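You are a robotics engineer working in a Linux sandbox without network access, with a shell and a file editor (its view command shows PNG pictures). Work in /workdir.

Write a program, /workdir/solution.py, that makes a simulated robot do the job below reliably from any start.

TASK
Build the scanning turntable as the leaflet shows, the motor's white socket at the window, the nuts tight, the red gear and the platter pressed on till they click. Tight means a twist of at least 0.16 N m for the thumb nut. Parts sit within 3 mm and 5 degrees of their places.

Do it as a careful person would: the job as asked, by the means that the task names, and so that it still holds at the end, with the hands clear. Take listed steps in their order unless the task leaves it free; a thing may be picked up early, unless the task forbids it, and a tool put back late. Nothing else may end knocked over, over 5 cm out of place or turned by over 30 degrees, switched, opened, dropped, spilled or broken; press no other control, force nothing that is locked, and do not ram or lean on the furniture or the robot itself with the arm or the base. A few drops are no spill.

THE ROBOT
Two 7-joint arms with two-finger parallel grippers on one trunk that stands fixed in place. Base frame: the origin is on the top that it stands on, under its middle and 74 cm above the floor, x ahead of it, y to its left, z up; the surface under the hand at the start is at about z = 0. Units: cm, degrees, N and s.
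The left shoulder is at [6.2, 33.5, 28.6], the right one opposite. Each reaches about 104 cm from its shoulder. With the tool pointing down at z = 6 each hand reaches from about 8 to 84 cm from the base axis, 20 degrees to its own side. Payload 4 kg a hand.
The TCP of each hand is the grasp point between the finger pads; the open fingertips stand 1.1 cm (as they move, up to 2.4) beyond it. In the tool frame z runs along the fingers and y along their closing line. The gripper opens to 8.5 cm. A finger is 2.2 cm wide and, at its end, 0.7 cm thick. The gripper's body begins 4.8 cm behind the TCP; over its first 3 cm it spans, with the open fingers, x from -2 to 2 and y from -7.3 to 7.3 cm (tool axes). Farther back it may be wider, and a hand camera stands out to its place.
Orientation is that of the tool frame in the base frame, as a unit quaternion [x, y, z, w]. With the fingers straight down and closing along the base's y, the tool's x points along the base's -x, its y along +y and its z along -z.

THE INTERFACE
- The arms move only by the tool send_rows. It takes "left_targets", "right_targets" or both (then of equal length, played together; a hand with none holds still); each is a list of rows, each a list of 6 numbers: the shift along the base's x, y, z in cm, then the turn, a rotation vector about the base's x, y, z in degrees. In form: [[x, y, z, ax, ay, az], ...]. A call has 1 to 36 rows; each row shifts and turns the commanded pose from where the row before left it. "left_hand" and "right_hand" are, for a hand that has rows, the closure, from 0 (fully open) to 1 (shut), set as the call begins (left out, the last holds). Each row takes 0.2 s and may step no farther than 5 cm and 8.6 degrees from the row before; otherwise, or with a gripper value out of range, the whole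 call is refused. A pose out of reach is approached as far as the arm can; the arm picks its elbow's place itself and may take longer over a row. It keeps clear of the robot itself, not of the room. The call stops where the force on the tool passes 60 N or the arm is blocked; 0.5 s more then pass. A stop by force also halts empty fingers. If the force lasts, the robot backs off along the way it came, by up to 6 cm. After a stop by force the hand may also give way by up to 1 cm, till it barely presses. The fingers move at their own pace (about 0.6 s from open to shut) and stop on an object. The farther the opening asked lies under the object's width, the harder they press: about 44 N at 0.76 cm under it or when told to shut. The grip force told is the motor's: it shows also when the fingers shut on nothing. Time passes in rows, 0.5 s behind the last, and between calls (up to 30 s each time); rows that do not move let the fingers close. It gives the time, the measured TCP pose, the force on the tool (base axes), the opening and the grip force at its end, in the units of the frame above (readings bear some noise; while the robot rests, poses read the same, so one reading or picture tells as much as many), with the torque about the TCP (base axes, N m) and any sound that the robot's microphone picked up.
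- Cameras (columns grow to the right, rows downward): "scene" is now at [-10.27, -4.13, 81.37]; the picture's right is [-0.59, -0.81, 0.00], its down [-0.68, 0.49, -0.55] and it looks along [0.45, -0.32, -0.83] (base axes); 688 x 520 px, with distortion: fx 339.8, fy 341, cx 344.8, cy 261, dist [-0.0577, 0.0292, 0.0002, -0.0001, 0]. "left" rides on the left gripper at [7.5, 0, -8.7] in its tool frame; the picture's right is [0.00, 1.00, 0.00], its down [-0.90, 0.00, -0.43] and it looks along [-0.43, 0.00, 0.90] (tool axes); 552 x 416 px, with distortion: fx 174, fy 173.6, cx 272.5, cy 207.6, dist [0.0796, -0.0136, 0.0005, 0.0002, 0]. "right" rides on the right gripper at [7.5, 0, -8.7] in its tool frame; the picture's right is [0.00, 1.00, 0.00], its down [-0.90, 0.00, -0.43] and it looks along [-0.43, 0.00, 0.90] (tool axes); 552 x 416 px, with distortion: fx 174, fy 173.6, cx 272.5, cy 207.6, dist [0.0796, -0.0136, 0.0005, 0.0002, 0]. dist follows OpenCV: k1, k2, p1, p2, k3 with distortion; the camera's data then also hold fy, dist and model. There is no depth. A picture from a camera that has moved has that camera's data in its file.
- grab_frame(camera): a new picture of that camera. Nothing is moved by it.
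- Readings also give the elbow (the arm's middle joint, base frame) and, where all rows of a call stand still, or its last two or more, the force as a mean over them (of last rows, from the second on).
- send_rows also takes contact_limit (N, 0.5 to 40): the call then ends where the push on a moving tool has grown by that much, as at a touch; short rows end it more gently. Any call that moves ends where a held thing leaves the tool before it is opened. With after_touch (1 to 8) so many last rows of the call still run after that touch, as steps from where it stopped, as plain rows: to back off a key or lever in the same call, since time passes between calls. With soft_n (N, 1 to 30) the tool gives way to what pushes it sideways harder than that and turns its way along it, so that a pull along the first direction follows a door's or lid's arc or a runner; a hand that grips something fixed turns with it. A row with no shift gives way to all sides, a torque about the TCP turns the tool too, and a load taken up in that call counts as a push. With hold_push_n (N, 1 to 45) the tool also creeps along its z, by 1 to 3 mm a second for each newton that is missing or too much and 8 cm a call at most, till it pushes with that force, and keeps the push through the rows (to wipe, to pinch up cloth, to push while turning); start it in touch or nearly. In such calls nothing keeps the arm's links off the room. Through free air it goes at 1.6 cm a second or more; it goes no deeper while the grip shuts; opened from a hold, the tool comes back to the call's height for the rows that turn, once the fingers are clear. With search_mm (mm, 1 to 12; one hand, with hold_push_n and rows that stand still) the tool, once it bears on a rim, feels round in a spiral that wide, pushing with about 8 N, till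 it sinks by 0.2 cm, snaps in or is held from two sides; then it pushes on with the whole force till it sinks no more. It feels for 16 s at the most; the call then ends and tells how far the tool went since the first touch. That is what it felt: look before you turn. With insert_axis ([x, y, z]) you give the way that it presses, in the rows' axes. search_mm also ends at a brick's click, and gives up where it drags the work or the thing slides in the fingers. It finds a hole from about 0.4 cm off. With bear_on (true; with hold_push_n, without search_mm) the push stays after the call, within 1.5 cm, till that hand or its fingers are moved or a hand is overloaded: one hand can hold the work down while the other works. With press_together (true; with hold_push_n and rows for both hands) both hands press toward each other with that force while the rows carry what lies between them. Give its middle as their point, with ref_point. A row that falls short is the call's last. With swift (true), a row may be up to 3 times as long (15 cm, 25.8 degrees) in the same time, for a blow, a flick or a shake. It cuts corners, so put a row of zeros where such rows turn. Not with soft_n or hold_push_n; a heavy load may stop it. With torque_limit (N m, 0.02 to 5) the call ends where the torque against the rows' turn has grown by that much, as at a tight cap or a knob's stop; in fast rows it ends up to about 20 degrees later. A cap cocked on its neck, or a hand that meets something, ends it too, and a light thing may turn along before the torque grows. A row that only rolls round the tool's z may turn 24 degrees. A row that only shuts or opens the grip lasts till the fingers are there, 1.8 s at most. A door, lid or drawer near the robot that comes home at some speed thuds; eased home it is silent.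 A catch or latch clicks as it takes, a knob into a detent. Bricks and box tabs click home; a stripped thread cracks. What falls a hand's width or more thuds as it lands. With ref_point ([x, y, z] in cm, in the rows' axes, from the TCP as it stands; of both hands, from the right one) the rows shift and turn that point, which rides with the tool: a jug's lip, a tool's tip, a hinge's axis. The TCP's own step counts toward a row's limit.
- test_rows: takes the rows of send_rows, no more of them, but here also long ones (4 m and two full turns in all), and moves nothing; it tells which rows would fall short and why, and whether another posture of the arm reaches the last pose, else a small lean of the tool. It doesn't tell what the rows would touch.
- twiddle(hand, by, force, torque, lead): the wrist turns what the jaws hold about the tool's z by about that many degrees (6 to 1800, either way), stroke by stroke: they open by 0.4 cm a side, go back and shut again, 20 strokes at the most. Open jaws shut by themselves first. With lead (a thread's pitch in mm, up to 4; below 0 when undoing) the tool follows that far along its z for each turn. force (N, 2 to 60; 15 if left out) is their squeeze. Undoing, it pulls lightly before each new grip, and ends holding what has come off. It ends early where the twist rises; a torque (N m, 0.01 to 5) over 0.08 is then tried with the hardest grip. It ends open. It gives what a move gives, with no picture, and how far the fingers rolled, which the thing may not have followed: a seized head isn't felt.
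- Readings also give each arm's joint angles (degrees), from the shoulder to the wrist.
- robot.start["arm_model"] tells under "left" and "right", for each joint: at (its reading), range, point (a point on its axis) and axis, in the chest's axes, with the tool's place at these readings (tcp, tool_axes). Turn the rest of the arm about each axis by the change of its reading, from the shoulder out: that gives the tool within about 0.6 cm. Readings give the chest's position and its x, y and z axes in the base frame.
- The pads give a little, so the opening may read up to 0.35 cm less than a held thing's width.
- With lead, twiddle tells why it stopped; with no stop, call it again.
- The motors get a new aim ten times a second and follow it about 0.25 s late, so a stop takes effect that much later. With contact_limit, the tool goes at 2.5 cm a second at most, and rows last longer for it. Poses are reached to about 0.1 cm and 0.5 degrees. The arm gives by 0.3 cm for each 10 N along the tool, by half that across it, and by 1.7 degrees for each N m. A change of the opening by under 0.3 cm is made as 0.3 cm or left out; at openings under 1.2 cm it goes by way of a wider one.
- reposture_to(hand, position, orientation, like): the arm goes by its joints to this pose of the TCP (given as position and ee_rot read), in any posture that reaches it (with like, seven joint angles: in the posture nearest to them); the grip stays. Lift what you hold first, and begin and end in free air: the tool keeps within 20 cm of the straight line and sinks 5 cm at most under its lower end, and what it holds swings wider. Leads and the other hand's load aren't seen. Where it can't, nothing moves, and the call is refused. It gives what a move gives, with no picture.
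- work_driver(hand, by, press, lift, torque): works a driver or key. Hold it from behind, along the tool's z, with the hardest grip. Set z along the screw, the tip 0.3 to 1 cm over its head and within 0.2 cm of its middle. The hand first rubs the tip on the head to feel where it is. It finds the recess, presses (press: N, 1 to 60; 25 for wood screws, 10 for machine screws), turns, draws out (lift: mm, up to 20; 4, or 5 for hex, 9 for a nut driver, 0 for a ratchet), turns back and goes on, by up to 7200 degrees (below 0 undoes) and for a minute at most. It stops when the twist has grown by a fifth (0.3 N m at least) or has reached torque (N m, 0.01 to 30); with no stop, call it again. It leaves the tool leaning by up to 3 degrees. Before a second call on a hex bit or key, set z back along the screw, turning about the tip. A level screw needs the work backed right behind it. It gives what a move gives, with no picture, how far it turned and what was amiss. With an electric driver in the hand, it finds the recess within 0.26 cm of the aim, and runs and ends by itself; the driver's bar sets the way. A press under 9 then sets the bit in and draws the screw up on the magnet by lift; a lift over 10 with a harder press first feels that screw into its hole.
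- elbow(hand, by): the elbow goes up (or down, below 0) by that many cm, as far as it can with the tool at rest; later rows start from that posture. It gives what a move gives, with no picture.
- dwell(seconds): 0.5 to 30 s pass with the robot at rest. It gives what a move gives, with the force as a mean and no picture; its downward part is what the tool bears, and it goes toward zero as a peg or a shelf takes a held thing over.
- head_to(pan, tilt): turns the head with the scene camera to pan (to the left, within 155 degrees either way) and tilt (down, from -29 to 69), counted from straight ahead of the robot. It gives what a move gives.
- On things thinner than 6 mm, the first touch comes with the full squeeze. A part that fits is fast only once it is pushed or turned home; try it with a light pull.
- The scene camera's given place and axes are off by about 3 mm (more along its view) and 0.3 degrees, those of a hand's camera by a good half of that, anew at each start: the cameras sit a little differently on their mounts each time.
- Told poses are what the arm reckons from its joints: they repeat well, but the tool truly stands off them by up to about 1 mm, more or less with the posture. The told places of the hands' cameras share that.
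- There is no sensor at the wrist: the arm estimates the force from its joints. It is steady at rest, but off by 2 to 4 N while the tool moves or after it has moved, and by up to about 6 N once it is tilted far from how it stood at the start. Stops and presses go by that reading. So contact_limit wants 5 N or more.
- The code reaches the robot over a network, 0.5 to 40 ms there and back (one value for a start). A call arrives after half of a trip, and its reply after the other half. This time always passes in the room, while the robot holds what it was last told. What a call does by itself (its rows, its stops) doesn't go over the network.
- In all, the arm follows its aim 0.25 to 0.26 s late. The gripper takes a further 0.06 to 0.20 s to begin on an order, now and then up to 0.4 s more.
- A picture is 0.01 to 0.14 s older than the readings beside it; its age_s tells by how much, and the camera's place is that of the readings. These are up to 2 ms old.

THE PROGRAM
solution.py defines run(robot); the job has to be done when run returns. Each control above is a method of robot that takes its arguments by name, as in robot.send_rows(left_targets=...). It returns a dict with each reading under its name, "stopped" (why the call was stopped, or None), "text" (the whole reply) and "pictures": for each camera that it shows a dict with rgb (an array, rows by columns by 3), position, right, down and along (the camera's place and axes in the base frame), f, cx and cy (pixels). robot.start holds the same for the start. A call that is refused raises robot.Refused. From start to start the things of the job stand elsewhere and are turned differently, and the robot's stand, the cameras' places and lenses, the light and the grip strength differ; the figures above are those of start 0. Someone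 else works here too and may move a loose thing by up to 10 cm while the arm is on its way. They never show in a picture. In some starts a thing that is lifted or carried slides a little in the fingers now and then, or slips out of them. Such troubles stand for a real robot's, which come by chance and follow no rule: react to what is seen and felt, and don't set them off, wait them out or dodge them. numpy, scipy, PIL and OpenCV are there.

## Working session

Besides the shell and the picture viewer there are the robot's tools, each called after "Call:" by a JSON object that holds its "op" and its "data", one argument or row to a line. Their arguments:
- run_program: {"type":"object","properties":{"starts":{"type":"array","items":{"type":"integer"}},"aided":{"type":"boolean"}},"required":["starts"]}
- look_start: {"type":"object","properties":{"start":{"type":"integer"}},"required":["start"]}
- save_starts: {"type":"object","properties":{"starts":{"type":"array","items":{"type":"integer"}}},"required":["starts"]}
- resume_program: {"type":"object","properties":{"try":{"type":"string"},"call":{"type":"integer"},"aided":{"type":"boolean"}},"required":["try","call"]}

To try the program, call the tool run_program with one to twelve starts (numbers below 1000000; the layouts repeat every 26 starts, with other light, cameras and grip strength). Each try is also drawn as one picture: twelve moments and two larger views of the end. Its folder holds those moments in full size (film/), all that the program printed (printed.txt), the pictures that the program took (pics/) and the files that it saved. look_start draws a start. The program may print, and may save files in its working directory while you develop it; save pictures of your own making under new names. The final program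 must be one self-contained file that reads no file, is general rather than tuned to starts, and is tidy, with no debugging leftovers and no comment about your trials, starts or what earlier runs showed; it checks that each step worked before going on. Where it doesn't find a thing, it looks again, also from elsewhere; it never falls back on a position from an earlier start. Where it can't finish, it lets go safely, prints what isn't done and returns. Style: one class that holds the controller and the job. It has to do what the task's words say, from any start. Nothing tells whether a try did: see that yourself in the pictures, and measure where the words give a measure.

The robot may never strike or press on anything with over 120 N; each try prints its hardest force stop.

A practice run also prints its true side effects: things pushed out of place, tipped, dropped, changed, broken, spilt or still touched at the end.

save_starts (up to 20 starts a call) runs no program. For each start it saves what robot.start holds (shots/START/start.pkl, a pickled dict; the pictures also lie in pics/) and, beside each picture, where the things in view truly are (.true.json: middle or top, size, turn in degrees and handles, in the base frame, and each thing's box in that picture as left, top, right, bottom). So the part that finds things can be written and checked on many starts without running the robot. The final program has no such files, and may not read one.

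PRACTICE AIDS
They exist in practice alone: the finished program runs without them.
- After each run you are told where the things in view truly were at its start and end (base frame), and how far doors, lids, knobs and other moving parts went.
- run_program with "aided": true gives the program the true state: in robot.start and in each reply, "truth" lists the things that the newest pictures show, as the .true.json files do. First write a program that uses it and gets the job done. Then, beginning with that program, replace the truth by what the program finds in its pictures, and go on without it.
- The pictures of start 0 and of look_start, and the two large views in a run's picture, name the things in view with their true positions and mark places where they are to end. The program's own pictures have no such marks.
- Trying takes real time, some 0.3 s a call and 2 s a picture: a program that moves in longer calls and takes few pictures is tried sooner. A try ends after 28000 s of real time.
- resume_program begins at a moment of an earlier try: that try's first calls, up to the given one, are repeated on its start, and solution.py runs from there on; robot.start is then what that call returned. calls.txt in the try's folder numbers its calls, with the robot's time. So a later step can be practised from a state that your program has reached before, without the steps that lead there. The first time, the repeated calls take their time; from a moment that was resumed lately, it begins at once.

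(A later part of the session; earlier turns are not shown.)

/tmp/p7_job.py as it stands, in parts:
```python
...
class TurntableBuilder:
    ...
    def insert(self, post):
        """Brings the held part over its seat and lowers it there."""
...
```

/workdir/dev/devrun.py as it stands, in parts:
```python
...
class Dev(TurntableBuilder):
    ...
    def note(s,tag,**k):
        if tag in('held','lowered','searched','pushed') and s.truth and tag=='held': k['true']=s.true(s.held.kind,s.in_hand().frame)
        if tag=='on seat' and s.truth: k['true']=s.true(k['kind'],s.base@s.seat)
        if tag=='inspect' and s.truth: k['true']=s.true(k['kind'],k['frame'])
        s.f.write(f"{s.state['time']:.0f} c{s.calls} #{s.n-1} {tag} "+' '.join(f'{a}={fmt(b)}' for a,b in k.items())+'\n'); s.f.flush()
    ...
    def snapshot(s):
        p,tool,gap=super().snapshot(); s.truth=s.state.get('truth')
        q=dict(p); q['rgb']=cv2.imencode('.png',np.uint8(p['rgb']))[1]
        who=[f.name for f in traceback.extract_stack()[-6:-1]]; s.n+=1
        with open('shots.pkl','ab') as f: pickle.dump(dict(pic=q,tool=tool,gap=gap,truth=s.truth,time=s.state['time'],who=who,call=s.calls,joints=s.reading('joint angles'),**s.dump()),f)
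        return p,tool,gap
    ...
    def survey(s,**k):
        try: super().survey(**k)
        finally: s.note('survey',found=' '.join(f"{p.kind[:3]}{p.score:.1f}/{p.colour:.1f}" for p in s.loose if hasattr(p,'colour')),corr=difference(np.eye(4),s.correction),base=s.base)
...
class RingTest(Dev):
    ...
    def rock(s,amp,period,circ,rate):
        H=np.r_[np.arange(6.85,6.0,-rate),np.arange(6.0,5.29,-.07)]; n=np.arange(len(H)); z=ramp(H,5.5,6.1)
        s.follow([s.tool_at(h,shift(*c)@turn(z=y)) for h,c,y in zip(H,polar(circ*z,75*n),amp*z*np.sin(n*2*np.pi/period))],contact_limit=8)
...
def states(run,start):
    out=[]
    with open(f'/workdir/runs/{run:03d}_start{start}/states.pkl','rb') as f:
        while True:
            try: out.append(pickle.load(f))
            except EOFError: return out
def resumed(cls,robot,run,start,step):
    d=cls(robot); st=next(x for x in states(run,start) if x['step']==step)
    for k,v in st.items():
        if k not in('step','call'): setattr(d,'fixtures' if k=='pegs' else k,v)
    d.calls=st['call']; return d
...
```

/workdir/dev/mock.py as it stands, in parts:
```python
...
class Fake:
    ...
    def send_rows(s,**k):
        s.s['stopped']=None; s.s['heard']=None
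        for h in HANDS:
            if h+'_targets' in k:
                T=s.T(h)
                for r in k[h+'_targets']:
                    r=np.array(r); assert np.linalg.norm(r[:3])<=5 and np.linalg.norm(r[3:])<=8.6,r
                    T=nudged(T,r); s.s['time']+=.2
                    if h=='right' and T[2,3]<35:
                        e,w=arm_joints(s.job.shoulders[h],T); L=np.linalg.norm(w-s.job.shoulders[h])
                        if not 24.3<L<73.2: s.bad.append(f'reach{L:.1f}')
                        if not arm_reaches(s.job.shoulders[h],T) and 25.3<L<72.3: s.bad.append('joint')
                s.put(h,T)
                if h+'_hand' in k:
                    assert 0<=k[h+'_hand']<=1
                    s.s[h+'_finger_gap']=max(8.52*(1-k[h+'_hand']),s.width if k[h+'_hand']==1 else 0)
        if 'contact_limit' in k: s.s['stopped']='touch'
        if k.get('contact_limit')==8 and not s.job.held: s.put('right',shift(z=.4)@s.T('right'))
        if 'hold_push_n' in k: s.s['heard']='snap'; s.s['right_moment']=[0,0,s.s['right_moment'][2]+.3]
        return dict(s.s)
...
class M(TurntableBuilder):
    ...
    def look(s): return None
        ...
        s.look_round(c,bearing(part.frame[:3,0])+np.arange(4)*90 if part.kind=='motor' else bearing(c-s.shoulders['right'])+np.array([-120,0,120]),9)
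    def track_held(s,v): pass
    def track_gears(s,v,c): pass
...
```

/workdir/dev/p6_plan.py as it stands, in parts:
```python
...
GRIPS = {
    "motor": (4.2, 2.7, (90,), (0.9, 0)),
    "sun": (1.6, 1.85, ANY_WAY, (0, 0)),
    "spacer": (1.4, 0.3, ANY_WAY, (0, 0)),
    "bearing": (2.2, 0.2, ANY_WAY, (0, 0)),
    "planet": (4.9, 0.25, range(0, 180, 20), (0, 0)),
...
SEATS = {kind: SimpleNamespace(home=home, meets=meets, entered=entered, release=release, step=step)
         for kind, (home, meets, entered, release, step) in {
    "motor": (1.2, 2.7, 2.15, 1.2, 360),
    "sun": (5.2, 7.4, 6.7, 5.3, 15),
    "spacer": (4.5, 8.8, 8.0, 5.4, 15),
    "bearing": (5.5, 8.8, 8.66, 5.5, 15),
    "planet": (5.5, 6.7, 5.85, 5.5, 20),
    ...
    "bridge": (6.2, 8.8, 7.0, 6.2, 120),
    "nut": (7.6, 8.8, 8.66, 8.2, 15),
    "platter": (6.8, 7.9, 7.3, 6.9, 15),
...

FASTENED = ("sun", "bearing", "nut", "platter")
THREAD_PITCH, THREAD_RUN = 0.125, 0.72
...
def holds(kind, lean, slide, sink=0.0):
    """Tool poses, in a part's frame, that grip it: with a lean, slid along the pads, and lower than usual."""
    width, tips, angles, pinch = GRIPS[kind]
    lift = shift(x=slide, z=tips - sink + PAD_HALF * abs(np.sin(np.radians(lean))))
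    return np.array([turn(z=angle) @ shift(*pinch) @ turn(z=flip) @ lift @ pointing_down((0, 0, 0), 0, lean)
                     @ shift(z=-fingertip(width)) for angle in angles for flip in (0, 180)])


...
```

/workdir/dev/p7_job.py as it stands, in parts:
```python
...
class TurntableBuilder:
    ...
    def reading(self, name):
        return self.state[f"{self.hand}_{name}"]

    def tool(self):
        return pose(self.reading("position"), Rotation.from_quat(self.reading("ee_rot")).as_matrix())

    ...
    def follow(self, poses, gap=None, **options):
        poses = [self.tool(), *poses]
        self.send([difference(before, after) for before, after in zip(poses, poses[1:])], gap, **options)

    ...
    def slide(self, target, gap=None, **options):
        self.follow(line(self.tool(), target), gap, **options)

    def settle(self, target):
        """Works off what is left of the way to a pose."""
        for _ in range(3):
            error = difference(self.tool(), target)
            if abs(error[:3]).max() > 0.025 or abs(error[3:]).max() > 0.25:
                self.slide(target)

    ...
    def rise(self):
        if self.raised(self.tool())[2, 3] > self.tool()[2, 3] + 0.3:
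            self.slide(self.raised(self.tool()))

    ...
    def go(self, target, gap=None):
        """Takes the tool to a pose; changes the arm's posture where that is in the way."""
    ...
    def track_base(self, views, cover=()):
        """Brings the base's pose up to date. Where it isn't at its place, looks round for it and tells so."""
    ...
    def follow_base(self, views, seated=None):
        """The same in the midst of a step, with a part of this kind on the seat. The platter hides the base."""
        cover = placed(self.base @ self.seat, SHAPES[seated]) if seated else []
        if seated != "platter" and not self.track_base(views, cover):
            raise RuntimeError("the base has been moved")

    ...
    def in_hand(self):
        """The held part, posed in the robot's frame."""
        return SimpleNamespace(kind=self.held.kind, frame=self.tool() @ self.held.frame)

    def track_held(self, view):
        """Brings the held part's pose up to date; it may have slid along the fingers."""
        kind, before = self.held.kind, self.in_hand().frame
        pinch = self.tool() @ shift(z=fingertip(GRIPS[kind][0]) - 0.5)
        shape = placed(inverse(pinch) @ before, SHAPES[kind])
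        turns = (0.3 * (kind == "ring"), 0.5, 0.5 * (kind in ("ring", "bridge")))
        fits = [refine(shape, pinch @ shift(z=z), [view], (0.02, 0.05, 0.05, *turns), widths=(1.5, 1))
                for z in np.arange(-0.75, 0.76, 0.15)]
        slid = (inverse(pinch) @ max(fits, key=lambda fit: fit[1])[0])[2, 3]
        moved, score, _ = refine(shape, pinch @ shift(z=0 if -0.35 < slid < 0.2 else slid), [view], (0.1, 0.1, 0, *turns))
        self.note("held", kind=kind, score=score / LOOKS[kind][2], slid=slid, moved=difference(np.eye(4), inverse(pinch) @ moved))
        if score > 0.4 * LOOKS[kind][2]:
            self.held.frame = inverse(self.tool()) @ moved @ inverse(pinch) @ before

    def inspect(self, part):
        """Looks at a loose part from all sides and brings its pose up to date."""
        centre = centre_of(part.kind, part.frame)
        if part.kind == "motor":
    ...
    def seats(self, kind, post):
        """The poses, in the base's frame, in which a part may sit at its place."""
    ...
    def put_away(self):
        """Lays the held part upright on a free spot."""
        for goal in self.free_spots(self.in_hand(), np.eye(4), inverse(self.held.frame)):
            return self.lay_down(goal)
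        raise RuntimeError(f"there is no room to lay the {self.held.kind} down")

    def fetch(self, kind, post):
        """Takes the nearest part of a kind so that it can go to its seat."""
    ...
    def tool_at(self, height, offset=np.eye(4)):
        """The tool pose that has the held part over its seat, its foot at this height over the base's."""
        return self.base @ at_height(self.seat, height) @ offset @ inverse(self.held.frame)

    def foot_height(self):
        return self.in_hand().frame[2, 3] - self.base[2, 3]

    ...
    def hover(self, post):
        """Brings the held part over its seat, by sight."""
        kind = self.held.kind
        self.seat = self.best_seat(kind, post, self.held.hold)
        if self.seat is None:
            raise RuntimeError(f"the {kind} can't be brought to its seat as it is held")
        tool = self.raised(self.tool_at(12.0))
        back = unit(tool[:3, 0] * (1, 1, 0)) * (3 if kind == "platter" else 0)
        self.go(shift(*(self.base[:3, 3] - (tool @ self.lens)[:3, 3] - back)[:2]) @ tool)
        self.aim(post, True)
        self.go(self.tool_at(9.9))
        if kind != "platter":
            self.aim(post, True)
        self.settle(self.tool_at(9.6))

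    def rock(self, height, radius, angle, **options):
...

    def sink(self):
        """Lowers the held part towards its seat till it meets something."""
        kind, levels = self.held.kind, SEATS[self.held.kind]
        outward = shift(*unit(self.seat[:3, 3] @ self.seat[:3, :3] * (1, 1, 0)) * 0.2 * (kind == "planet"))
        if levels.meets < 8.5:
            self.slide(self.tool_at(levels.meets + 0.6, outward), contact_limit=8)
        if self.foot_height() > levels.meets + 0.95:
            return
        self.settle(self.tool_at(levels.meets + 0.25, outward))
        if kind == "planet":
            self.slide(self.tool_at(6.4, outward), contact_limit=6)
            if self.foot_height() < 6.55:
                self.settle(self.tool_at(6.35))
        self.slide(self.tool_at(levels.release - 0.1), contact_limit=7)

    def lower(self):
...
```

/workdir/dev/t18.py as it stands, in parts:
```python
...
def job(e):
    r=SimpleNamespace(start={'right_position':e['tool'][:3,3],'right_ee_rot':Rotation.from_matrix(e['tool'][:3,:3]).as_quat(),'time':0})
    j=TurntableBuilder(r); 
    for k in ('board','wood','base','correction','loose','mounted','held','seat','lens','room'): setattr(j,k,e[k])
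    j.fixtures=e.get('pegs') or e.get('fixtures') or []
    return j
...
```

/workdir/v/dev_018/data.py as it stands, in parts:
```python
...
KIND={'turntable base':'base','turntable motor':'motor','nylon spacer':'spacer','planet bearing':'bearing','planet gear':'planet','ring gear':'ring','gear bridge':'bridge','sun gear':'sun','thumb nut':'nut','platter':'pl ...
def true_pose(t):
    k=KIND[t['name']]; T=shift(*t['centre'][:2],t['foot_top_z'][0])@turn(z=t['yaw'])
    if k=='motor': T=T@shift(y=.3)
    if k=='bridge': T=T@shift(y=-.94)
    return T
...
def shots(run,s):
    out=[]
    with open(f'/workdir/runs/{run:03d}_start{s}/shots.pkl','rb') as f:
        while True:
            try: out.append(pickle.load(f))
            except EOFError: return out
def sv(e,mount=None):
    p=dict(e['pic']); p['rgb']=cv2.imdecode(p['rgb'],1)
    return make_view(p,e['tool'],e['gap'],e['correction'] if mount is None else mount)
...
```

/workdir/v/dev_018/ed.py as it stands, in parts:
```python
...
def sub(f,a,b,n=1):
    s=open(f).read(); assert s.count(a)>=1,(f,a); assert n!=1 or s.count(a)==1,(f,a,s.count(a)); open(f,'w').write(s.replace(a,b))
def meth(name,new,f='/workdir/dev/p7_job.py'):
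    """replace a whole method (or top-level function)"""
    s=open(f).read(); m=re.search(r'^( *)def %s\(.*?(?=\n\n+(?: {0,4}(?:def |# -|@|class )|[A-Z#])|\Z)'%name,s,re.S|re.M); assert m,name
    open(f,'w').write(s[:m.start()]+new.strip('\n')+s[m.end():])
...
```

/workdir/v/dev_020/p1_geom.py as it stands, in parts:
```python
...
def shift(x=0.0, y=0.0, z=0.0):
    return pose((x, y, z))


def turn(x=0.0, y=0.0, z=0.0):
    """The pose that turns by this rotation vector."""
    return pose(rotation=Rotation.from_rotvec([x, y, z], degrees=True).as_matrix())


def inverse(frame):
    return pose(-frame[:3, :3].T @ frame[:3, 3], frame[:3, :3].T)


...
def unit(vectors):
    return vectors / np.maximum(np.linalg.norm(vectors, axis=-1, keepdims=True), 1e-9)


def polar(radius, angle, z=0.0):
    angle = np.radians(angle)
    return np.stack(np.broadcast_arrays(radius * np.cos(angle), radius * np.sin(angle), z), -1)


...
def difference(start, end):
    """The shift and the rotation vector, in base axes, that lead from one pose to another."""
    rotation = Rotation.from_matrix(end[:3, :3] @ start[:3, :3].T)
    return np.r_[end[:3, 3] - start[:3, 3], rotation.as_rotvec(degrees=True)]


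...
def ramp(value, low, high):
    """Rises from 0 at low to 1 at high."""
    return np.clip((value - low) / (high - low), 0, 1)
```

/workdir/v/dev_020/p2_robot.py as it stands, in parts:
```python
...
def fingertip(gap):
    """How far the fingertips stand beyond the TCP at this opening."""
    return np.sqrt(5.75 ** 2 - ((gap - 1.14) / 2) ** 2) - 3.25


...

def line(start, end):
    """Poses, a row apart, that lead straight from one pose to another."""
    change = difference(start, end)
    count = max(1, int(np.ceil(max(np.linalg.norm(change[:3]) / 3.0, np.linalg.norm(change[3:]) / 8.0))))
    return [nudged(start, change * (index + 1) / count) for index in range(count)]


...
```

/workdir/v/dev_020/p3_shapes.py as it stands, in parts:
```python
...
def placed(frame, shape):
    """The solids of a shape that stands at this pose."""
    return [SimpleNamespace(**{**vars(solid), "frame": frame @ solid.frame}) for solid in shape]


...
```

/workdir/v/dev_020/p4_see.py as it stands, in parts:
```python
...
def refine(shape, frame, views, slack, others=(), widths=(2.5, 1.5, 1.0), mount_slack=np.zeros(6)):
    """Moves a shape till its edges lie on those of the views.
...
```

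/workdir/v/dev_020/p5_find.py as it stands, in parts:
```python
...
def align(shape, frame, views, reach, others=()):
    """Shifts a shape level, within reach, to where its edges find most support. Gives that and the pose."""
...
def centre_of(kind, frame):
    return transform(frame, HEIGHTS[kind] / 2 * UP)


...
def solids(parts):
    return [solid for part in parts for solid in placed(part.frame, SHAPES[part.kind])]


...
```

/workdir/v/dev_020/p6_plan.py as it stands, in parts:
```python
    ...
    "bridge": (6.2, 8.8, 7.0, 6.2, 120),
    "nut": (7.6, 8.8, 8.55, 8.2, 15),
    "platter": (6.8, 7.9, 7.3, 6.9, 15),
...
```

View /workdir/dev/o.png

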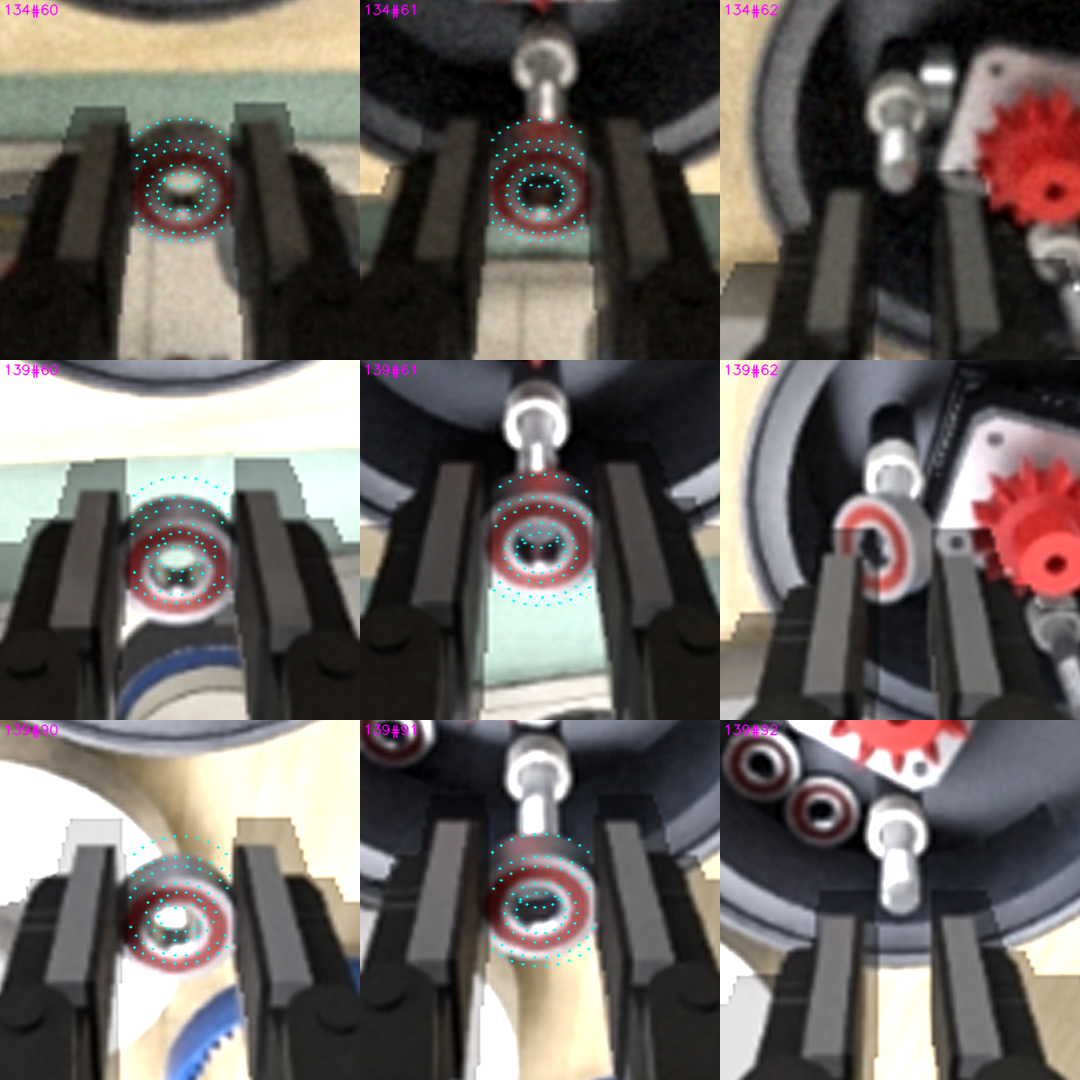

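```bash
cd /workdir/runs; for s in 140 145; do echo == $s; awk '/=== ring/{p=1} /=== bridge/{p=0} p' 022_start$s/notes.txt | grep -E "grip|held|lowered|rocked|on seat|EVENT|teeth" | sed 's/ c[0-9]* / /; s/kind=//' | cut -c1-150 | awk '/teeth/{printf "%s ", $NF; next} {print}' | head -48; done; echo; grep -h -B8 "searched" 022_*/notes.txt | grep -E "held|lowered|searched" | sed 's/ c[0-9]* / /; s/kind=//' | cut -c1-140
```

```text
== 140
609 #110 grip ring gap=1.36 off=[0.02 -0.00 0.01]
613 #111 held ring score=0.77 slid=0.01 moved=[-0.04 0.08 0.00 0.32 -0.59 -0.08] true=d[0.02 -0.02 -0.12]tilt0yaw43.0
turn=-0.03 turn=0.00 turn=-0.15 turn=-0.07 615 #112 held ring score=0.76 slid=0.01 moved=[0.02 0.01 0.00 0.03 0.40 0.01] true=d[-0.07 0.04 -0.04]tilt1yaw43.0
turn=3.38 turn=0.55 turn=0.54 turn=-0.08 623 #112 lowered ring foot=5.94 off=[0.14 -0.02] force=[0.40 -2.90 0.80]
628 #112 rocked foot=5.81 force=[2.70 -0.30 0.60]
636 #114 on seat ring score=0.73 colour=0.80 off=[0.05 -0.00 0.49 0.97 0.20 -0.00] true=d[0.09 -0.03 0.45]tilt3yaw43.0
643 #116 on seat ring score=0.84 colour=0.81 off=[0.08 -0.03 0.45 -0.46 -1.77 -0.00] true=d[0.09 -0.03 0.45]tilt3yaw43.0
653 #117 grip ring gap=1.36 off=[-0.01 0.02 0.01]
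656 #118 held ring score=0.80 slid=0.01 moved=[0.05 0.01 0.00 -0.07 0.46 0.13] true=d[0.04 -0.05 -0.08]tilt2yaw43.0
turn=2.35 turn=-2.49 turn=-0.87 turn=1.14 658 #119 held ring score=0.75 slid=-0.09 moved=[-0.01 -0.03 0.00 0.11 -0.01 -0.02] true=d[0.01 -0.01 0.03]tilt1yaw43.0
turn=-3.25 turn=-0.65 turn=-3.06 turn=-0.88 666 #119 lowered ring foot=5.90 off=[0.11 -0.06] force=[-0.50 -0.90 0.90]
671 #119 rocked foot=5.77 force=[2.30 -0.80 -0.30]
677 #121 on seat ring score=0.87 colour=0.80 off=[0.10 0.02 0.43 0.05 -2.57 0.00] true=d[0.01 0.07 0.35]tilt3yaw42.0
684 #123 on seat ring score=0.88 colour=0.79 off=[0.12 0.02 0.44 0.09 -2.67 -0.00] true=d[0.00 0.07 0.35]tilt3yaw42.0
698 #124 grip ring gap=1.36 off=[-0.09 -0.06 -0.00]
701 #125 held ring score=0.59 slid=-0.15 moved=[0.06 0.05 0.00 0.04 0.08 -0.17] true=d[0.07 -0.12 0.00]tilt2yaw43.0
turn=0.43 turn=-0.48 turn=0.57 turn=0.50 704 #126 held ring score=0.76 slid=-0.16 moved=[-0.01 0.03 0.00 -0.14 0.86 0.03] true=d[0.00 0.02 -0.07]tilt1yaw43.0
turn=-4.68 turn=3.86 turn=0.94 turn=1.92 713 #126 lowered ring foot=6.24 off=[0.06 0.01] force=[0.70 0.30 -2.40]
719 #126 rocked foot=5.84 force=[-0.10 0.00 6.10]
724 #126 rocked foot=5.78 force=[0.80 2.20 2.60]
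732 #128 on seat ring score=0.85 colour=0.80 off=[0.07 -0.04 0.41 0.05 -2.23 -0.00] true=d[0.02 -0.06 0.35]tilt3yaw44.0
738 #130 on seat ring score=0.89 colour=0.80 off=[0.08 -0.03 0.42 -0.09 -2.35 -0.00] true=d[0.02 -0.04 0.35]tilt3yaw44.0
751 #131 grip ring gap=1.36 off=[0.03 -0.03 0.05]
753 #132 held ring score=0.82 slid=-0.01 moved=[-0.05 -0.03 0.00 -0.12 0.25 -0.14] true=d[-0.07 0.03 -0.02]tilt1yaw43.0
turn=-3.24 turn=1.17 turn=1.80 turn=1.09 756 #133 held ring score=0.80 slid=-0.10 moved=[0.04 -0.00 0.00 0.32 0.12 0.10] true=d[0.07 0.08 -0.02]tilt1yaw43.0
turn=0.18 turn=-1.11 turn=-2.18 turn=-3.34 765 #133 lowered ring foot=6.01 off=[0.07 -0.08] force=[1.80 -0.80 0.60]
770 #133 rocked foot=5.71 force=[0.90 -2.60 1.40]
777 #135 on seat ring score=0.88 colour=0.79 off=[0.09 -0.01 0.40 -0.10 -2.24 0.00] true=d[0.03 -0.05 0.35]tilt3yaw42.0
783 #137 on seat ring score=0.86 colour=0.80 off=[0.08 -0.02 0.41 0.07 -2.41 0.00] true=d[0.02 -0.04 0.35]tilt3yaw42.0
796 #138 grip ring gap=1.36 off=[-0.00 -0.05 -0.02]
798 #139 held ring score=0.68 slid=-0.14 moved=[-0.03 0.08 -0.00 0.27 0.01 0.08] true=d[-0.08 0.06 -0.06]tilt1yaw43.0
turn=3.01 turn=-1.97 turn=-1.70 turn=1.99 800 #140 held ring score=0.73 slid=-0.15 moved=[0.01 0.02 -0.00 0.05 0.23 -0.03] true=d[0.04 0.09 -0.00]tilt2yaw42.0
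turn=-5.77 turn=3.98 turn=-0.96 turn=3.19 808 #140 lowered ring foot=5.91 off=[0.13 -0.03] force=[-1.30 -0.10 1.30]
814 #140 rocked foot=5.82 force=[2.80 -0.20 2.00]
821 #142 on seat ring score=0.88 colour=0.79 off=[0.09 -0.02 0.41 0.05 -2.56 -0.00] true=d[0.03 -0.06 0.35]tilt3yaw43.0
828 #144 on seat ring score=0.89 colour=0.80 off=[0.09 -0.03 0.40 -0.07 -2.30 -0.00] true=d[0.05 -0.06 0.35]tilt3yaw43.0
840 #145 grip ring gap=1.36 off=[-0.00 0.04 -0.05]
842 #146 held ring score=0.79 slid=0.27 moved=[0.02 0.03 0.27 -0.16 -0.67 -0.03] true=d[-0.03 -0.02 -0.27]tilt1yaw36.0
turn=-2.22 turn=2.20 turn=0.96 turn=-0.71 845 #147 held ring score=0.81 slid=-0.04 moved=[-0.04 0.03 0.00 -0.18 -0.06 0.11] true=d[0.01 -0.08 0.06]tilt0yaw36.0
turn=0.91 turn=0.51 turn=0.40 turn=0.02 853 #147 lowered ring foot=5.73 off=[-0.01 -0.01] force=[-0.60 2.50 -2.00]
858 #147 rocked foot=5.75 force=[-0.30 1.30 -1.20]
865 #149 on seat ring score=0.86 colour=0.90 off=[-0.03 0.02 -0.00 -0.12 0.03 0.00] true=d[-0.04 0.03 0.05]tilt0yaw36.0
== 145
625 #115 grip ring gap=1.41 off=[0.08 0.05 -0.01]
628 #116 held ring score=0.50 slid=-0.33 moved=[-0.02 0.02 0.00 0.17 -0.45 -0.01] true=d[-0.29 0.03 0.03]tilt0yaw-52.0
turn=0.16 turn=0.00 turn=-0.01 turn=-0.48 631 #117 held ring score=0.51 slid=0.02 moved=[0.01 0.03 0.00 0.16 -0.29 -0.03] true=d[-0.22 0.05 0.06]tilt1yaw-52.0
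turn=-0.59 turn=0.05 turn=1.77 turn=0.64 639 #117 lowered ring foot=6.33 off=[0.06 -0.03] force=[1.30 -0.70 -0.90]
644 #117 rocked foot=6.06 force=[2.20 0.10 5.20]
649 #117 rocked foot=5.72 force=[4.60 -1.00 6.00]
655 #117 rocked foot=5.69 force=[1.50 -1.50 3.80]
661 #119 on seat ring score=0.74 colour=0.76 off=[-0.04 -0.04 0.51 -0.56 -0.36 -0.00] true=d[-0.12 0.03 0.65]tilt5yaw-50.0
669 #121 on seat ring score=0.78 colour=0.77 off=[-0.01 0.05 0.93 0.02 -2.46 0.00] true=d[-0.13 0.06 0.65]tilt5yaw-50.0
681 #122 grip ring gap=1.37 off=[-0.03 0.04 -0.00]
683 #123 held ring score=0.69 slid=0.15 moved=[0.02 0.04 0.00 0.14 -0.27 0.04] true=d[0.03 0.08 -0.09]tilt3yaw-55.0
turn=1.25 turn=-4.13 turn=-2.41 turn=5.87 686 #124 held ring score=0.62 slid=0.14 moved=[-0.02 -0.01 0.00 0.06 0.12 -0.05] true=d[-0.04 0.03 -0.10]tilt3yaw-55.0
turn=-2.24 turn=-7.76 turn=-3.64 turn=3.60 694 #124 lowered ring foot=5.79 off=[0.05 0.03] force=[-0.40 -1.20 -0.70]
699 #124 rocked foot=5.85 force=[-1.20 -1.00 -1.40]
705 #126 on seat ring score=0.91 colour=0.85 off=[-0.05 -0.01 -0.03 -0.33 0.13 0.00] true=d[-0.04 0.05 0.05]tilt0yaw-54.0

156 #27 held sun score=1.33 slid=-0.00 moved=[-0.01 0.03 0.00 0.00 0.03 0.00] true=d[0.02 0.04 0.02]tilt0yaw-1.0
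158 #28 held sun score=1.38 slid=0.01 moved=[0.01 0.02 0.00 -0.00 0.02 -0.00] true=d[0.08 0.01 -0.04]tilt1yaw-1.0
165 #28 lowered sun foot=7.23 off=[0.05 0.03] force=[-0.40 -1.50 -1.00]
183 #28 searched foot=5.37 off=[0.12 0.11] text=None
151 #27 held sun score=1.22 slid=0.13 moved=[0.05 -0.01 0.00 0.00 0.02 0.00] true=d[-0.01 0.01 -0.06]tilt1yaw0.0
152 #28 held sun score=1.17 slid=-0.01 moved=[-0.03 -0.02 0.00 -0.00 0.03 -0.00] true=d[0.00 -0.06 0.06]tilt0yaw0.0
159 #28 lowered sun foot=7.16 off=[0.05 -0.02] force=[1.10 0.70 -1.30]
163 #28 searched foot=5.33 off=[0.04 0.02] text=stopped in row 5 (right hand): it sank and bears again, or is held from two sides; the comma
208 #36 held spacer score=1.21 slid=-0.60 moved=[-0.00 -0.02 -0.60 -0.00 0.00 -0.00] true=d[-0.10 0.11 0.12]tilt0yaw-151.0
210 #37 held spacer score=0.88 slid=-0.15 moved=[-0.08 -0.03 0.00 0.00 0.05 0.00] true=d[-0.09 0.15 -0.47]tilt0yaw-151.0
216 #37 lowered spacer foot=9.19 off=[0.06 0.03] force=[-2.10 -0.90 1.60]
220 #37 searched foot=5.11 off=[-0.01 -0.07] text=stopped in row 5 (right hand): it sank and bears again, or is held from two sides; the com
285 #52 held spacer score=0.50 slid=-0.46 moved=[-0.03 -0.06 -0.46 -0.00 0.00 0.00] true=d[0.07 -0.04 -0.07]tilt1yaw119.0
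289 #53 held spacer score=0.64 slid=0.14 moved=[0.06 -0.05 0.00 -0.00 -0.03 -0.00] true=d[0.10 -0.01 -0.51]tilt1yaw119.0
294 #53 lowered spacer foot=9.21 off=[-0.08 0.05] force=[-2.60 -0.70 -0.90]
307 #53 searched foot=5.06 off=[-0.77 -0.51] text=stopped in row 5 (right hand): it sank and bears again, or is held from two sides; the com
151 #27 held sun score=1.19 slid=-0.01 moved=[-0.02 -0.05 0.00 -0.00 0.03 -0.00] true=d[-0.02 0.06 -0.01]tilt1yaw0.0
153 #28 held sun score=1.21 slid=-0.01 moved=[-0.02 0.02 0.00 0.00 0.03 0.00] true=d[-0.01 -0.02 -0.05]tilt0yaw0.0
160 #28 lowered sun foot=7.22 off=[0.02 0.04] force=[-0.40 0.20 -0.70]
164 #28 searched foot=5.34 off=[0.04 0.05] text=stopped in row 5 (right hand): it sank and bears again, or is held from two sides; the comma
318 #62 held bearing score=0.97 slid=-0.45 moved=[-0.01 -0.05 -0.45 0.00 0.04 0.00] true=d[0.05 0.18 0.06]tilt0yaw-104.0
320 #63 held bearing score=1.14 slid=0.33 moved=[0.02 0.06 0.33 -0.00 0.03 0.00] true=d[-0.13 0.02 -0.53]tilt0yaw-105.0
326 #63 lowered bearing foot=8.91 off=[0.04 -0.01] force=[-1.10 0.00 0.30]
339 #63 searched foot=8.49 off=[-0.32 -0.31] text=stopped in row 5 (right hand): it sank and bears again, or is held from two sides; the com
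967 #139 held nut score=0.98 slid=0.02 moved=[0.02 0.00 0.00 -0.00 -0.02 0.00] true=d[0.01 0.01 -0.03]tilt0yaw-30.0
970 #140 held nut score=0.89 slid=-0.12 moved=[-0.07 -0.02 0.00 0.00 -0.02 -0.00] true=d[-0.02 -0.03 -0.03]tilt0yaw-30.0
974 #140 lowered nut foot=8.67 off=[0.06 0.01] force=[-0.20 0.70 0.10]
980 #140 searched foot=8.35 off=[-0.15 -0.05] text=stopped in row 5 (right hand): it sank and bears again, or is held from two sides; the co
547 #101 held planet score=1.06 slid=-0.05 moved=[-0.05 -0.02 0.00 -0.00 -0.10 -0.00] true=d[0.07 0.05 0.03]tilt0yaw-26.0
556 #101 lowered planet foot=5.99 off=[0.02 0.00] force=[0.00 -1.70 0.10]
559 #101 searched foot=5.43 off=[-0.03 0.01] text=stopped in row 5 (right hand): it sank and bears again, or is held from two sides; the com
464 #87 held planet score=0.96 slid=-0.04 moved=[-0.06 -0.06 0.00 -0.00 -0.05 0.00] true=d[-0.04 0.06 -0.12]tilt1yaw80.0
466 #88 held planet score=1.05 slid=-0.01 moved=[0.00 0.02 0.00 -0.00 -0.03 0.00] true=d[-0.11 -0.02 -0.04]tilt0yaw80.0
475 #88 lowered planet foot=6.07 off=[0.05 -0.01] force=[0.70 0.50 -0.80]
484 #88 searched foot=5.51 off=[-0.18 -0.33] text=stopped in row 5 (right hand): it sank and bears again, or is held from two sides; the com
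513 #96 held planet score=0.77 slid=0.12 moved=[0.01 0.03 0.00 -0.00 -0.08 -0.00] true=d[0.01 -0.02 0.14]tilt0yaw-18.0
524 #96 lowered planet foot=5.91 off=[-0.04 -0.06] force=[1.20 -2.10 -0.50]
532 #96 searched foot=5.40 off=[0.14 -0.47] text=stopped in row 5 (right hand): it sank and bears again, or is held from two sides; the comm
522 #96 held planet score=0.75 slid=-0.02 moved=[-0.04 0.02 0.00 -0.00 -0.01 0.00] true=d[0.04 -0.00 -0.07]tilt0yaw58.0
532 #96 lowered planet foot=6.01 off=[0.02 -0.00] force=[-0.10 -2.40 -1.10]
540 #96 searched foot=5.45 off=[0.18 -0.29] text=stopped in row 5 (right hand): it sank and bears again, or is held from two sides; the comm
222 #44 held sun score=1.28 slid=-0.00 moved=[-0.01 0.01 0.00 0.00 0.03 0.00] true=d[-0.02 -0.06 0.04]tilt0yaw1.0
225 #45 held sun score=1.03 slid=0.01 moved=[0.01 -0.02 0.00 0.00 0.02 -0.00] true=d[-0.10 -0.01 -0.01]tilt0yaw0.0
232 #45 lowered sun foot=7.17 off=[-0.01 0.04] force=[0.70 0.90 2.10]
235 #45 searched foot=5.32 off=[-0.03 0.05] text=stopped in row 5 (right hand): it sank and bears again, or is held from two sides; the comm
550 #106 held planet score=0.95 slid=-0.28 moved=[-0.15 -0.06 0.00 0.00 -0.01 0.00] true=d[-0.06 0.18 -0.00]tilt0yaw39.0
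552 #107 held planet score=0.99 slid=0.02 moved=[0.03 0.05 0.00 -0.00 -0.13 -0.00] true=d[-0.06 -0.09 -0.01]tilt0yaw40.0
561 #107 lowered planet foot=6.04 off=[0.06 0.05] force=[0.90 0.30 0.30]
564 #107 searched foot=5.49 off=[0.05 0.00] text=stopped in row 5 (right hand): it sank and bears again, or is held from two sides; the comm
592 #115 held planet score=0.75 slid=-0.13 moved=[-0.06 0.01 -0.00 -0.00 -0.07 0.00] true=d[-0.02 -0.07 0.04]tilt0yaw-1.0
603 #115 lowered planet foot=5.99 off=[-0.03 0.01] force=[0.50 0.10 3.30]
605 #115 searched foot=5.40 off=[-0.12 -0.05] text=stopped in row 5 (right hand): it sank and bears again, or is held from two sides; the co
```

```bash
cd /workdir/runs; for s in 133 137 140 143 145 147 150 152 153 155; do echo $s $(awk '/=== ring/{p=1} /=== bridge/{p=0} p' 022_start$s/notes.txt | grep -E "lowered|rocked" | sed 's/.*foot=\([0-9.]*\).*/\1/'); done; grep -h "held kind" 022_*/notes.txt | sed 's/ c[0-9]* / /; s/kind=//' | awk '{split($6,a,"="); if (a[2]>0.2||a[2]<-0.33) print}' | cut -c1-140
```

```text
133 5.83 5.77
137 5.83 5.78
140 5.94 5.81 5.90 5.77 6.24 5.84 5.78 6.01 5.71 5.91 5.82 5.73 5.75
143 5.89 5.78
145 6.33 6.06 5.72 5.69 5.79 5.85
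147 6.07 5.71 5.62
150 5.81 5.71
152 5.81 5.81
153 5.72 5.80
155 5.68 5.93
211 #36 held spacer score=0.64 slid=0.30 moved=[-0.00 0.03 0.30 0.00 -0.01 -0.00] true=d[0.04 -0.07 -0.03]tilt1yaw-104.0
409 #79 held bearing score=0.98 slid=0.27 moved=[-0.04 0.07 0.27 0.00 -0.04 0.00] true=d[0.03 -0.01 -0.03]tilt1yaw-105.0
208 #36 held spacer score=1.21 slid=-0.60 moved=[-0.00 -0.02 -0.60 -0.00 0.00 -0.00] true=d[-0.10 0.11 0.12]tilt0yaw-151.0
248 #44 held spacer score=0.38 slid=0.31 moved=[0.03 -0.02 0.31 -0.00 -0.01 0.00] true=d[-0.13 -0.12 0.10]tilt0yaw-18.0
250 #45 held spacer score=0.52 slid=0.76 moved=[0.03 -0.02 0.76 -0.00 -0.01 0.00] true=d[-0.17 -0.08 0.13]tilt0yaw-17.0
285 #52 held spacer score=0.50 slid=-0.46 moved=[-0.03 -0.06 -0.46 -0.00 0.00 0.00] true=d[0.07 -0.04 -0.07]tilt1yaw119.0
338 #60 held bearing score=1.07 slid=-0.61 moved=[-0.01 -0.06 -0.61 0.00 0.06 0.00] true=d[-0.06 0.10 0.18]tilt0yaw-126.0
477 #90 held bearing score=0.72 slid=-0.61 moved=[-0.01 -0.06 -0.61 -0.00 0.00 0.00] true=d[-0.25 -0.08 -0.10]tilt1yaw5.0
153 #27 held sun score=1.24 slid=-0.43 moved=[0.01 0.05 -0.43 -0.00 0.03 0.00] true=d[-0.01 -0.05 0.33]tilt0yaw-7.0
842 #146 held ring score=0.79 slid=0.27 moved=[0.02 0.03 0.27 -0.16 -0.67 -0.03] true=d[-0.03 -0.02 -0.27]tilt1yaw36.0
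318 #62 held bearing score=0.97 slid=-0.45 moved=[-0.01 -0.05 -0.45 0.00 0.04 0.00] true=d[0.05 0.18 0.06]tilt0yaw-104.0
320 #63 held bearing score=1.14 slid=0.33 moved=[0.02 0.06 0.33 -0.00 0.03 0.00] true=d[-0.13 0.02 -0.53]tilt0yaw-105.0
571 #111 held ring score=0.50 slid=0.61 moved=[-0.00 -0.00 0.61 -0.17 0.18 -0.00] true=d[0.05 0.07 -1.02]tilt2yaw135.0
573 #112 held ring score=0.99 slid=0.42 moved=[0.06 0.01 0.42 -0.29 0.05 0.16] true=d[-0.03 0.06 -0.29]tilt2yaw135.0
492 #101 held planet score=1.06 slid=-0.57 moved=[0.03 -0.11 -0.57 -0.00 -0.17 0.00] true=d[0.07 0.08 0.60]tilt0yaw31.0
```

```bash
cd /workdir/runs; for k in sun platter; do echo $k $(grep -h "touch kind=$k" 02[02]_*/notes.txt | sed 's/.*high=\([-0-9.]*\).*/\1/' | sort -n); done; cd ../dev; cat > t26.py <<'EOF'
from t18 import *
import copy,collections
R=collections.defaultdict(list)
for s in (133,134,137,139,140,143,145,147,150,152,153,155):
  A=shots(22,s)
  for i,g in enumerate(A[:-1]):
    if g['held'] is None or g['who'][-3:]!=['hover','aim','look'] or A[i-1]['who'][-2:]!=['take','look']: continue
    h=g['held']; k=h.kind; first=g; g=A[i+1]
    if k not in('spacer','bearing','nut','sun') or g['held'] is None or g['who'][-3:]!=['hover','aim','look']: continue
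    v=sv(g); before=g['tool']@h.frame; c=centre_of(k,before)
    ts=[t for t in g['truth'] if KIND[t['name']]==k and np.linalg.norm(t['centre']-c)<1.5]; b=[t for t in g['truth'] if t['name']=='turntable base']
    if not ts or not b: continue
    tp=np.array(ts[0]['centre']); B=true_pose(b[0]); j=job(g); j.held=copy.deepcopy(h); j.note=lambda *a,**k:0
    j.track_base([v]); eb=((B@g['seat'])[:3,3]-(j.base@g['seat'])[:3,3])*(1,1,0)
    out=[]; dz=(tp-c)[2]
    for z,sl in ((0,0),(0,.1),(dz,.1)):
        f=shift(z=z)@before; pinch=g['tool']@shift(z=fingertip(GRIPS[k][0])-.5); shape=placed(inverse(pinch)@f,SHAPES[k])
        if sl:
            m=align(shape,pinch,[v],.2)[1]; m=refine(shape,m,[v],(sl,sl,0,0,.5,0))[0]; f=m@inverse(pinch)@f
        e=(tp-centre_of(k,f))*(1,1,0)-eb; out+=list((g['tool'][:3,:3].T@e)[:2])
    R[k].append(out+list((g['tool'][:3,:3].T@eb)[:2])+[dz])
for k,v in R.items():
    v=np.array(v); print(k,len(v),'[none xy, fit xy, fit+z xy, base xy, dz]\n  mean',v.mean(0).round(2),'\n  sd',v.std(0).round(2),'\n  max',abs(v).max(0).round(2))
EOF
python t26.py
```

```text
sun -0.01 0.01 0.02 0.03 0.03 0.03 0.04 0.04 0.04 0.05 0.05 0.05 0.05 0.05 0.05 0.05 0.05 0.06 0.06 0.07 0.07 0.07 0.08 0.09
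platter 0.02 0.02 0.03 0.03 0.04 0.05 0.05 0.05 0.05 0.05 0.05 0.06 0.06 0.06 0.06 0.06 0.07 0.08 0.08 0.09
sun 12 [none xy, fit xy, fit+z xy, base xy, dz]
  mean [-0.02  0.    0.05 -0.    0.03  0.    0.03 -0.    0.03] 
  sd [0.05 0.06 0.09 0.05 0.08 0.05 0.07 0.06 0.09] 
  max [0.1  0.1  0.23 0.11 0.25 0.11 0.15 0.11 0.3 ]
spacer 36 [none xy, fit xy, fit+z xy, base xy, dz]
  mean [-0.02 -0.   -0.   -0.01 -0.   -0.01  0.01  0.01  0.02] 
  sd [0.09 0.08 0.11 0.04 0.06 0.04 0.07 0.06 0.06] 
  max [0.29 0.16 0.5  0.1  0.13 0.12 0.21 0.14 0.19]
bearing 36 [none xy, fit xy, fit+z xy, base xy, dz]
  mean [ 0.01  0.    0.05 -0.    0.03 -0.   -0.02  0.    0.02] 
  sd [0.11 0.06 0.09 0.05 0.06 0.05 0.08 0.07 0.06] 
  max [0.27 0.15 0.29 0.1  0.26 0.1  0.21 0.15 0.25]
nut 20 [none xy, fit xy, fit+z xy, base xy, dz]
  mean [ 0.01 -0.03  0.05 -0.01  0.03 -0.01 -0.01  0.03  0.03] 
  sd [0.08 0.07 0.06 0.05 0.06 0.05 0.08 0.06 0.04] 
  max [0.18 0.2  0.14 0.12 0.12 0.13 0.19 0.18 0.1 ]
```

```bash
cd /workdir/dev; mkdir -p ../v/dev_022 && cp p*.py devrun.py ../v/dev_022/; cat > e1.py <<'EOF'
from ed import *
P='/workdir/dev/p6_plan.py'
sub(P,'"bearing": (5.5, 8.8, 8.66, 5.5, 15)','"bearing": (5.5, 8.8, 8.55, 5.5, 15)')
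sub(P,'"nut": (7.6, 8.8, 8.66, 8.2, 15)','"nut": (7.6, 8.8, 8.55, 8.2, 15)')
G='/workdir/dev/p1_geom.py'
sub(G,'def line(start, end):','def line(start, end, step=3.0):')
sub(G,'np.linalg.norm(change[:3]) / 3.0,','np.linalg.norm(change[:3]) / step,')
meth('track_held','''
    def track_held(self, view):
        """Brings the held part's pose up to date. A large part also shows if it has slid along the fingers."""
        kind, before, slid = self.held.kind, self.in_hand().frame, 0.0
        pinch = self.tool() @ shift(z=fingertip(GRIPS[kind][0]) - 0.5)
        shape = placed(inverse(pinch) @ before, SHAPES[kind])
        turns = (0.3 * (kind == "ring"), 0.5, 0.5 * (kind in ("ring", "bridge")))
        if kind not in SMALL:
            fits = [refine(shape, pinch @ shift(z=z), [view], (0.02, 0.05, 0.05, *turns), widths=(1.5, 1))
                    for z in np.arange(-0.75, 1.06, 0.15)]
            slid = (inverse(pinch) @ max(fits, key=lambda fit: fit[1])[0])[2, 3]
        start = align(shape, pinch @ shift(z=0 if -0.35 < slid < 0.2 else slid), [view], 0.2)[1]
        moved, score, _ = refine(shape, start, [view], (0.1, 0.1, 0, *turns))
        self.note("held", kind=kind, score=score / LOOKS[kind][2], slid=slid, moved=difference(np.eye(4), inverse(pinch) @ moved))
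        if score > 0.4 * LOOKS[kind][2]:
            self.held.frame = inverse(self.tool()) @ moved @ inverse(pinch) @ before
''')
sub(P,'FASTENED = (','SMALL = ("spacer", "bearing", "nut")\nFASTENED = (')
meth('aim','''
    def aim(self, post, at_part, at_gears):
        """Looks at the base and, if asked, at the held part and the gears. Brings the seat up to date."""
        view = self.look()
        if at_part:
            self.track_held(view)
        self.follow_base([view])
        if at_gears:
            self.track_gears([view], solids([self.in_hand()]))
        self.seat = max(self.seats(self.held.kind, post), key=lambda seat: seat[:3, 0] @ self.seat[:3, 0])

    def gauge(self):
        """Sets the held part on its post's tip, beside its hole, and so learns how deep it sits in the fingers."""
        kind, aside = self.held.kind, shift(*0.5 * self.tool()[:3, 1])
        self.settle(aside @ self.tool_at(9.9))
        self.follow(line(self.tool(), aside @ self.tool_at(7.7), 0.2), contact_limit=7)
        slid, touched = self.foot_height() - SEATS[kind].meets, self.state["stopped"]
        self.note("gauge", kind=kind, slid=slid, touched=bool(touched), force=self.reading("contact_force"))
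        self.slide(shift(z=1.1) @ self.tool())
        if not touched or slid > 0.9:
            raise RuntimeError(f"the {kind} did not meet its post as it should")
        self.held.frame = shift(z=slid / -self.tool()[2, 2]) @ self.held.frame
        self.settle(self.tool_at(9.9))
''')
sub(J,'''        self.aim(post, True)
        self.go(self.tool_at(9.9))
        if kind != "platter":
            self.aim(post, True)
        self.settle(self.tool_at(9.6))
''','''        self.aim(post, kind not in SMALL, kind in ("planet", "ring"))
        self.go(self.tool_at(9.9))
        if kind in ("bearing", "nut"):
            self.gauge()
        if kind != "platter":
            self.aim(post, kind != "spacer", kind == "planet")
        self.settle(self.tool_at(9.6))
''')
meth('sink','''
    def sink(self):
        """Lowers the held part towards its seat till it meets something. A planet comes in sideways past the sun."""
        kind, levels = self.held.kind, SEATS[self.held.kind]
        outward = shift(*unit(self.seat[:3, 3] @ self.seat[:3, :3] * (1, 1, 0)) * 0.2 * (kind == "planet"))
        self.slide(self.tool_at(levels.meets + 0.35, outward), contact_limit=8)
        if self.state["stopped"]:
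            return
        self.settle(self.tool_at(levels.meets + 0.3, outward))
        if kind == "planet":
            self.slide(self.tool_at(6.4, outward), contact_limit=6)
            if self.foot_height() < 6.55:
                self.settle(self.tool_at(6.35))
        self.slide(self.tool_at(levels.release - 0.1), contact_limit=7)
''')
EOF
python e1.py; cat >> devrun.py <<'EOF'
class Ring4(Dev):
    def rec(s,tag):
        s.snapshot(); r={t['name']:t for t in s.truth}['ring gear']; lo,top=r['foot_top_z']; ok=top-lo<2.55 and lo<7.25
        s.line+=f" | {tag} f{s.foot_height():.2f} z{lo:.1f}-{top:.1f}"; return ok
    def variant(s,name,dip=0.):
        k=np.arange(1,25); z=ramp(np.minimum(k,24-k),0,2)
        r,a,dip,per,yper={'A':(.1,3,0,6,8),'B':(.25,4,0,12,8),'C':(.25,4,2.5,12,8),'D':(0,7,0,6,12),'E':(.3,0,2.5,8,8)}[name]
        sign=np.sign(s.held.frame[1,3]); s.follow([s.tool_at(5.8,shift(*c)@turn(z=y))@shift(z=2)@turn(x=sign*dip*w)@shift(z=-2) for c,y,w in zip(polar(r*z,360/per*k),a*z*np.sin(k*2*np.pi/yper),z)])
    def trial(s,t):
        rng=np.random.default_rng(t); s.hover(None); seat=s.seat
        mag=(0,.15,.1)[t%3] if t else 0; yaw=(0,0,2.)[t%3]*rng.choice([-1,1]); s.seat=seat@shift(*polar(mag,rng.uniform(0,360)))@turn(z=yaw)
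        s.line=f"T{t} mag{mag} yaw{yaw}"; s.sink(); s.seat=seat; ok=s.rec('sunk')
        for a in ((.1,2,6),(.14,4,8),(.22,4,10),(.22,5,10)):
            if s.foot_height()>6.05: s.rock(s.foot_height(),*a[:2],hold_push_n=a[2]); ok=s.rec('push')
        if not ok:
            for name in s.orders[s.stuck%len(s.orders)]:
                if not ok: s.variant(name); ok=s.rec(name)
            s.stuck+=1
        s.note(s.line+(' OK' if ok else ' FAIL')); s.slide(shift(z=1.8)@s.tool(),contact_limit=8)
    def go_on(s,n,orders):
        s.stuck=0; s.orders=orders
        for t in range(n):
            try:
                if not s.held: s.fetch('ring',None)
                s.trial(t)
            except RuntimeError as e:
                s.note('TROUBLE',what=str(e)); s.rise()
                if s.held: s.put_away()
                else: s.survey()
EOF
python - <<'EOF'
import sys; sys.path.insert(0,'/workdir/dev')
from lib import *
import devrun
print([(x['step'],x['call']) for x in devrun.states(22,140)][-7:])
# sign check: does turn(x=sign*dip) lower the ring's middle?
for hold in holds('ring',12,-.24)[:2]:
    f=inverse(hold); sign=np.sign(f[1,3]); print(sign,(hold@shift(z=2)@turn(x=sign*2.5)@shift(z=-2)@f)[:3,3].round(2))
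EOF
sed -i 's/def track_held(s,v): pass/def track_held(s,v): pass\n    def gauge(s): pass/' mock.py; sed -i "s/if 'contact_limit' in k: s.s\['stopped'\]='touch'/if 'contact_limit' in k and not s.job.held: s.s['stopped']='touch'/" mock.py; python mock.py 3 | tail -2 | cut -c1-200
cat > ../solution.py <<'EOF'
import sys; sys.path.insert(0,'/workdir/dev')
import devrun
def run(robot):
    d=devrun.resumed(devrun.Ring4,robot,22,140,('ring',None))
    d.go_on(16,['ABDCE','BDCE','CBDE','ECBD','DBCE'])
EOF
```

```text
[(('planet', 2), 437), (('ring', None), 477), (('bridge', None), 690), (('nut', 0), 725), (('nut', 1), 779), (('nut', 2), 832), (('platter', None), 914)]
1.0 [-0.06  0.04 -0.27]
-1.0 [ 0.06  0.04 -0.27]
The turntable is built.
   pl12 pl8 ri12 nu36 273s cpu8Traceback (most recent call last):
  File "/workdir/dev/e1.py", line 6, in <module>
    sub(G,'def line(start, end):','def line(start, end, step=3.0):')
    ~~~^^^^^^^^^^^^^^^^^^^^^^^^^^^^^^^^^^^^^^^^^^^^^^^^^^^^^^^^^^^^^
  File "/workdir/dev/ed.py", line 3, in sub
    s=open(f).read(); assert s.count(a)>=1,(f,a); assert n!=1 or s.count(a)==1,(f,a,s.count(a)); open(f,'w').write(s.replace(a,b))
                             ^^^^^^^^^^^^^
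AssertionError: ('/workdir/dev/p1_geom.py', 'def line(start, end):')
```

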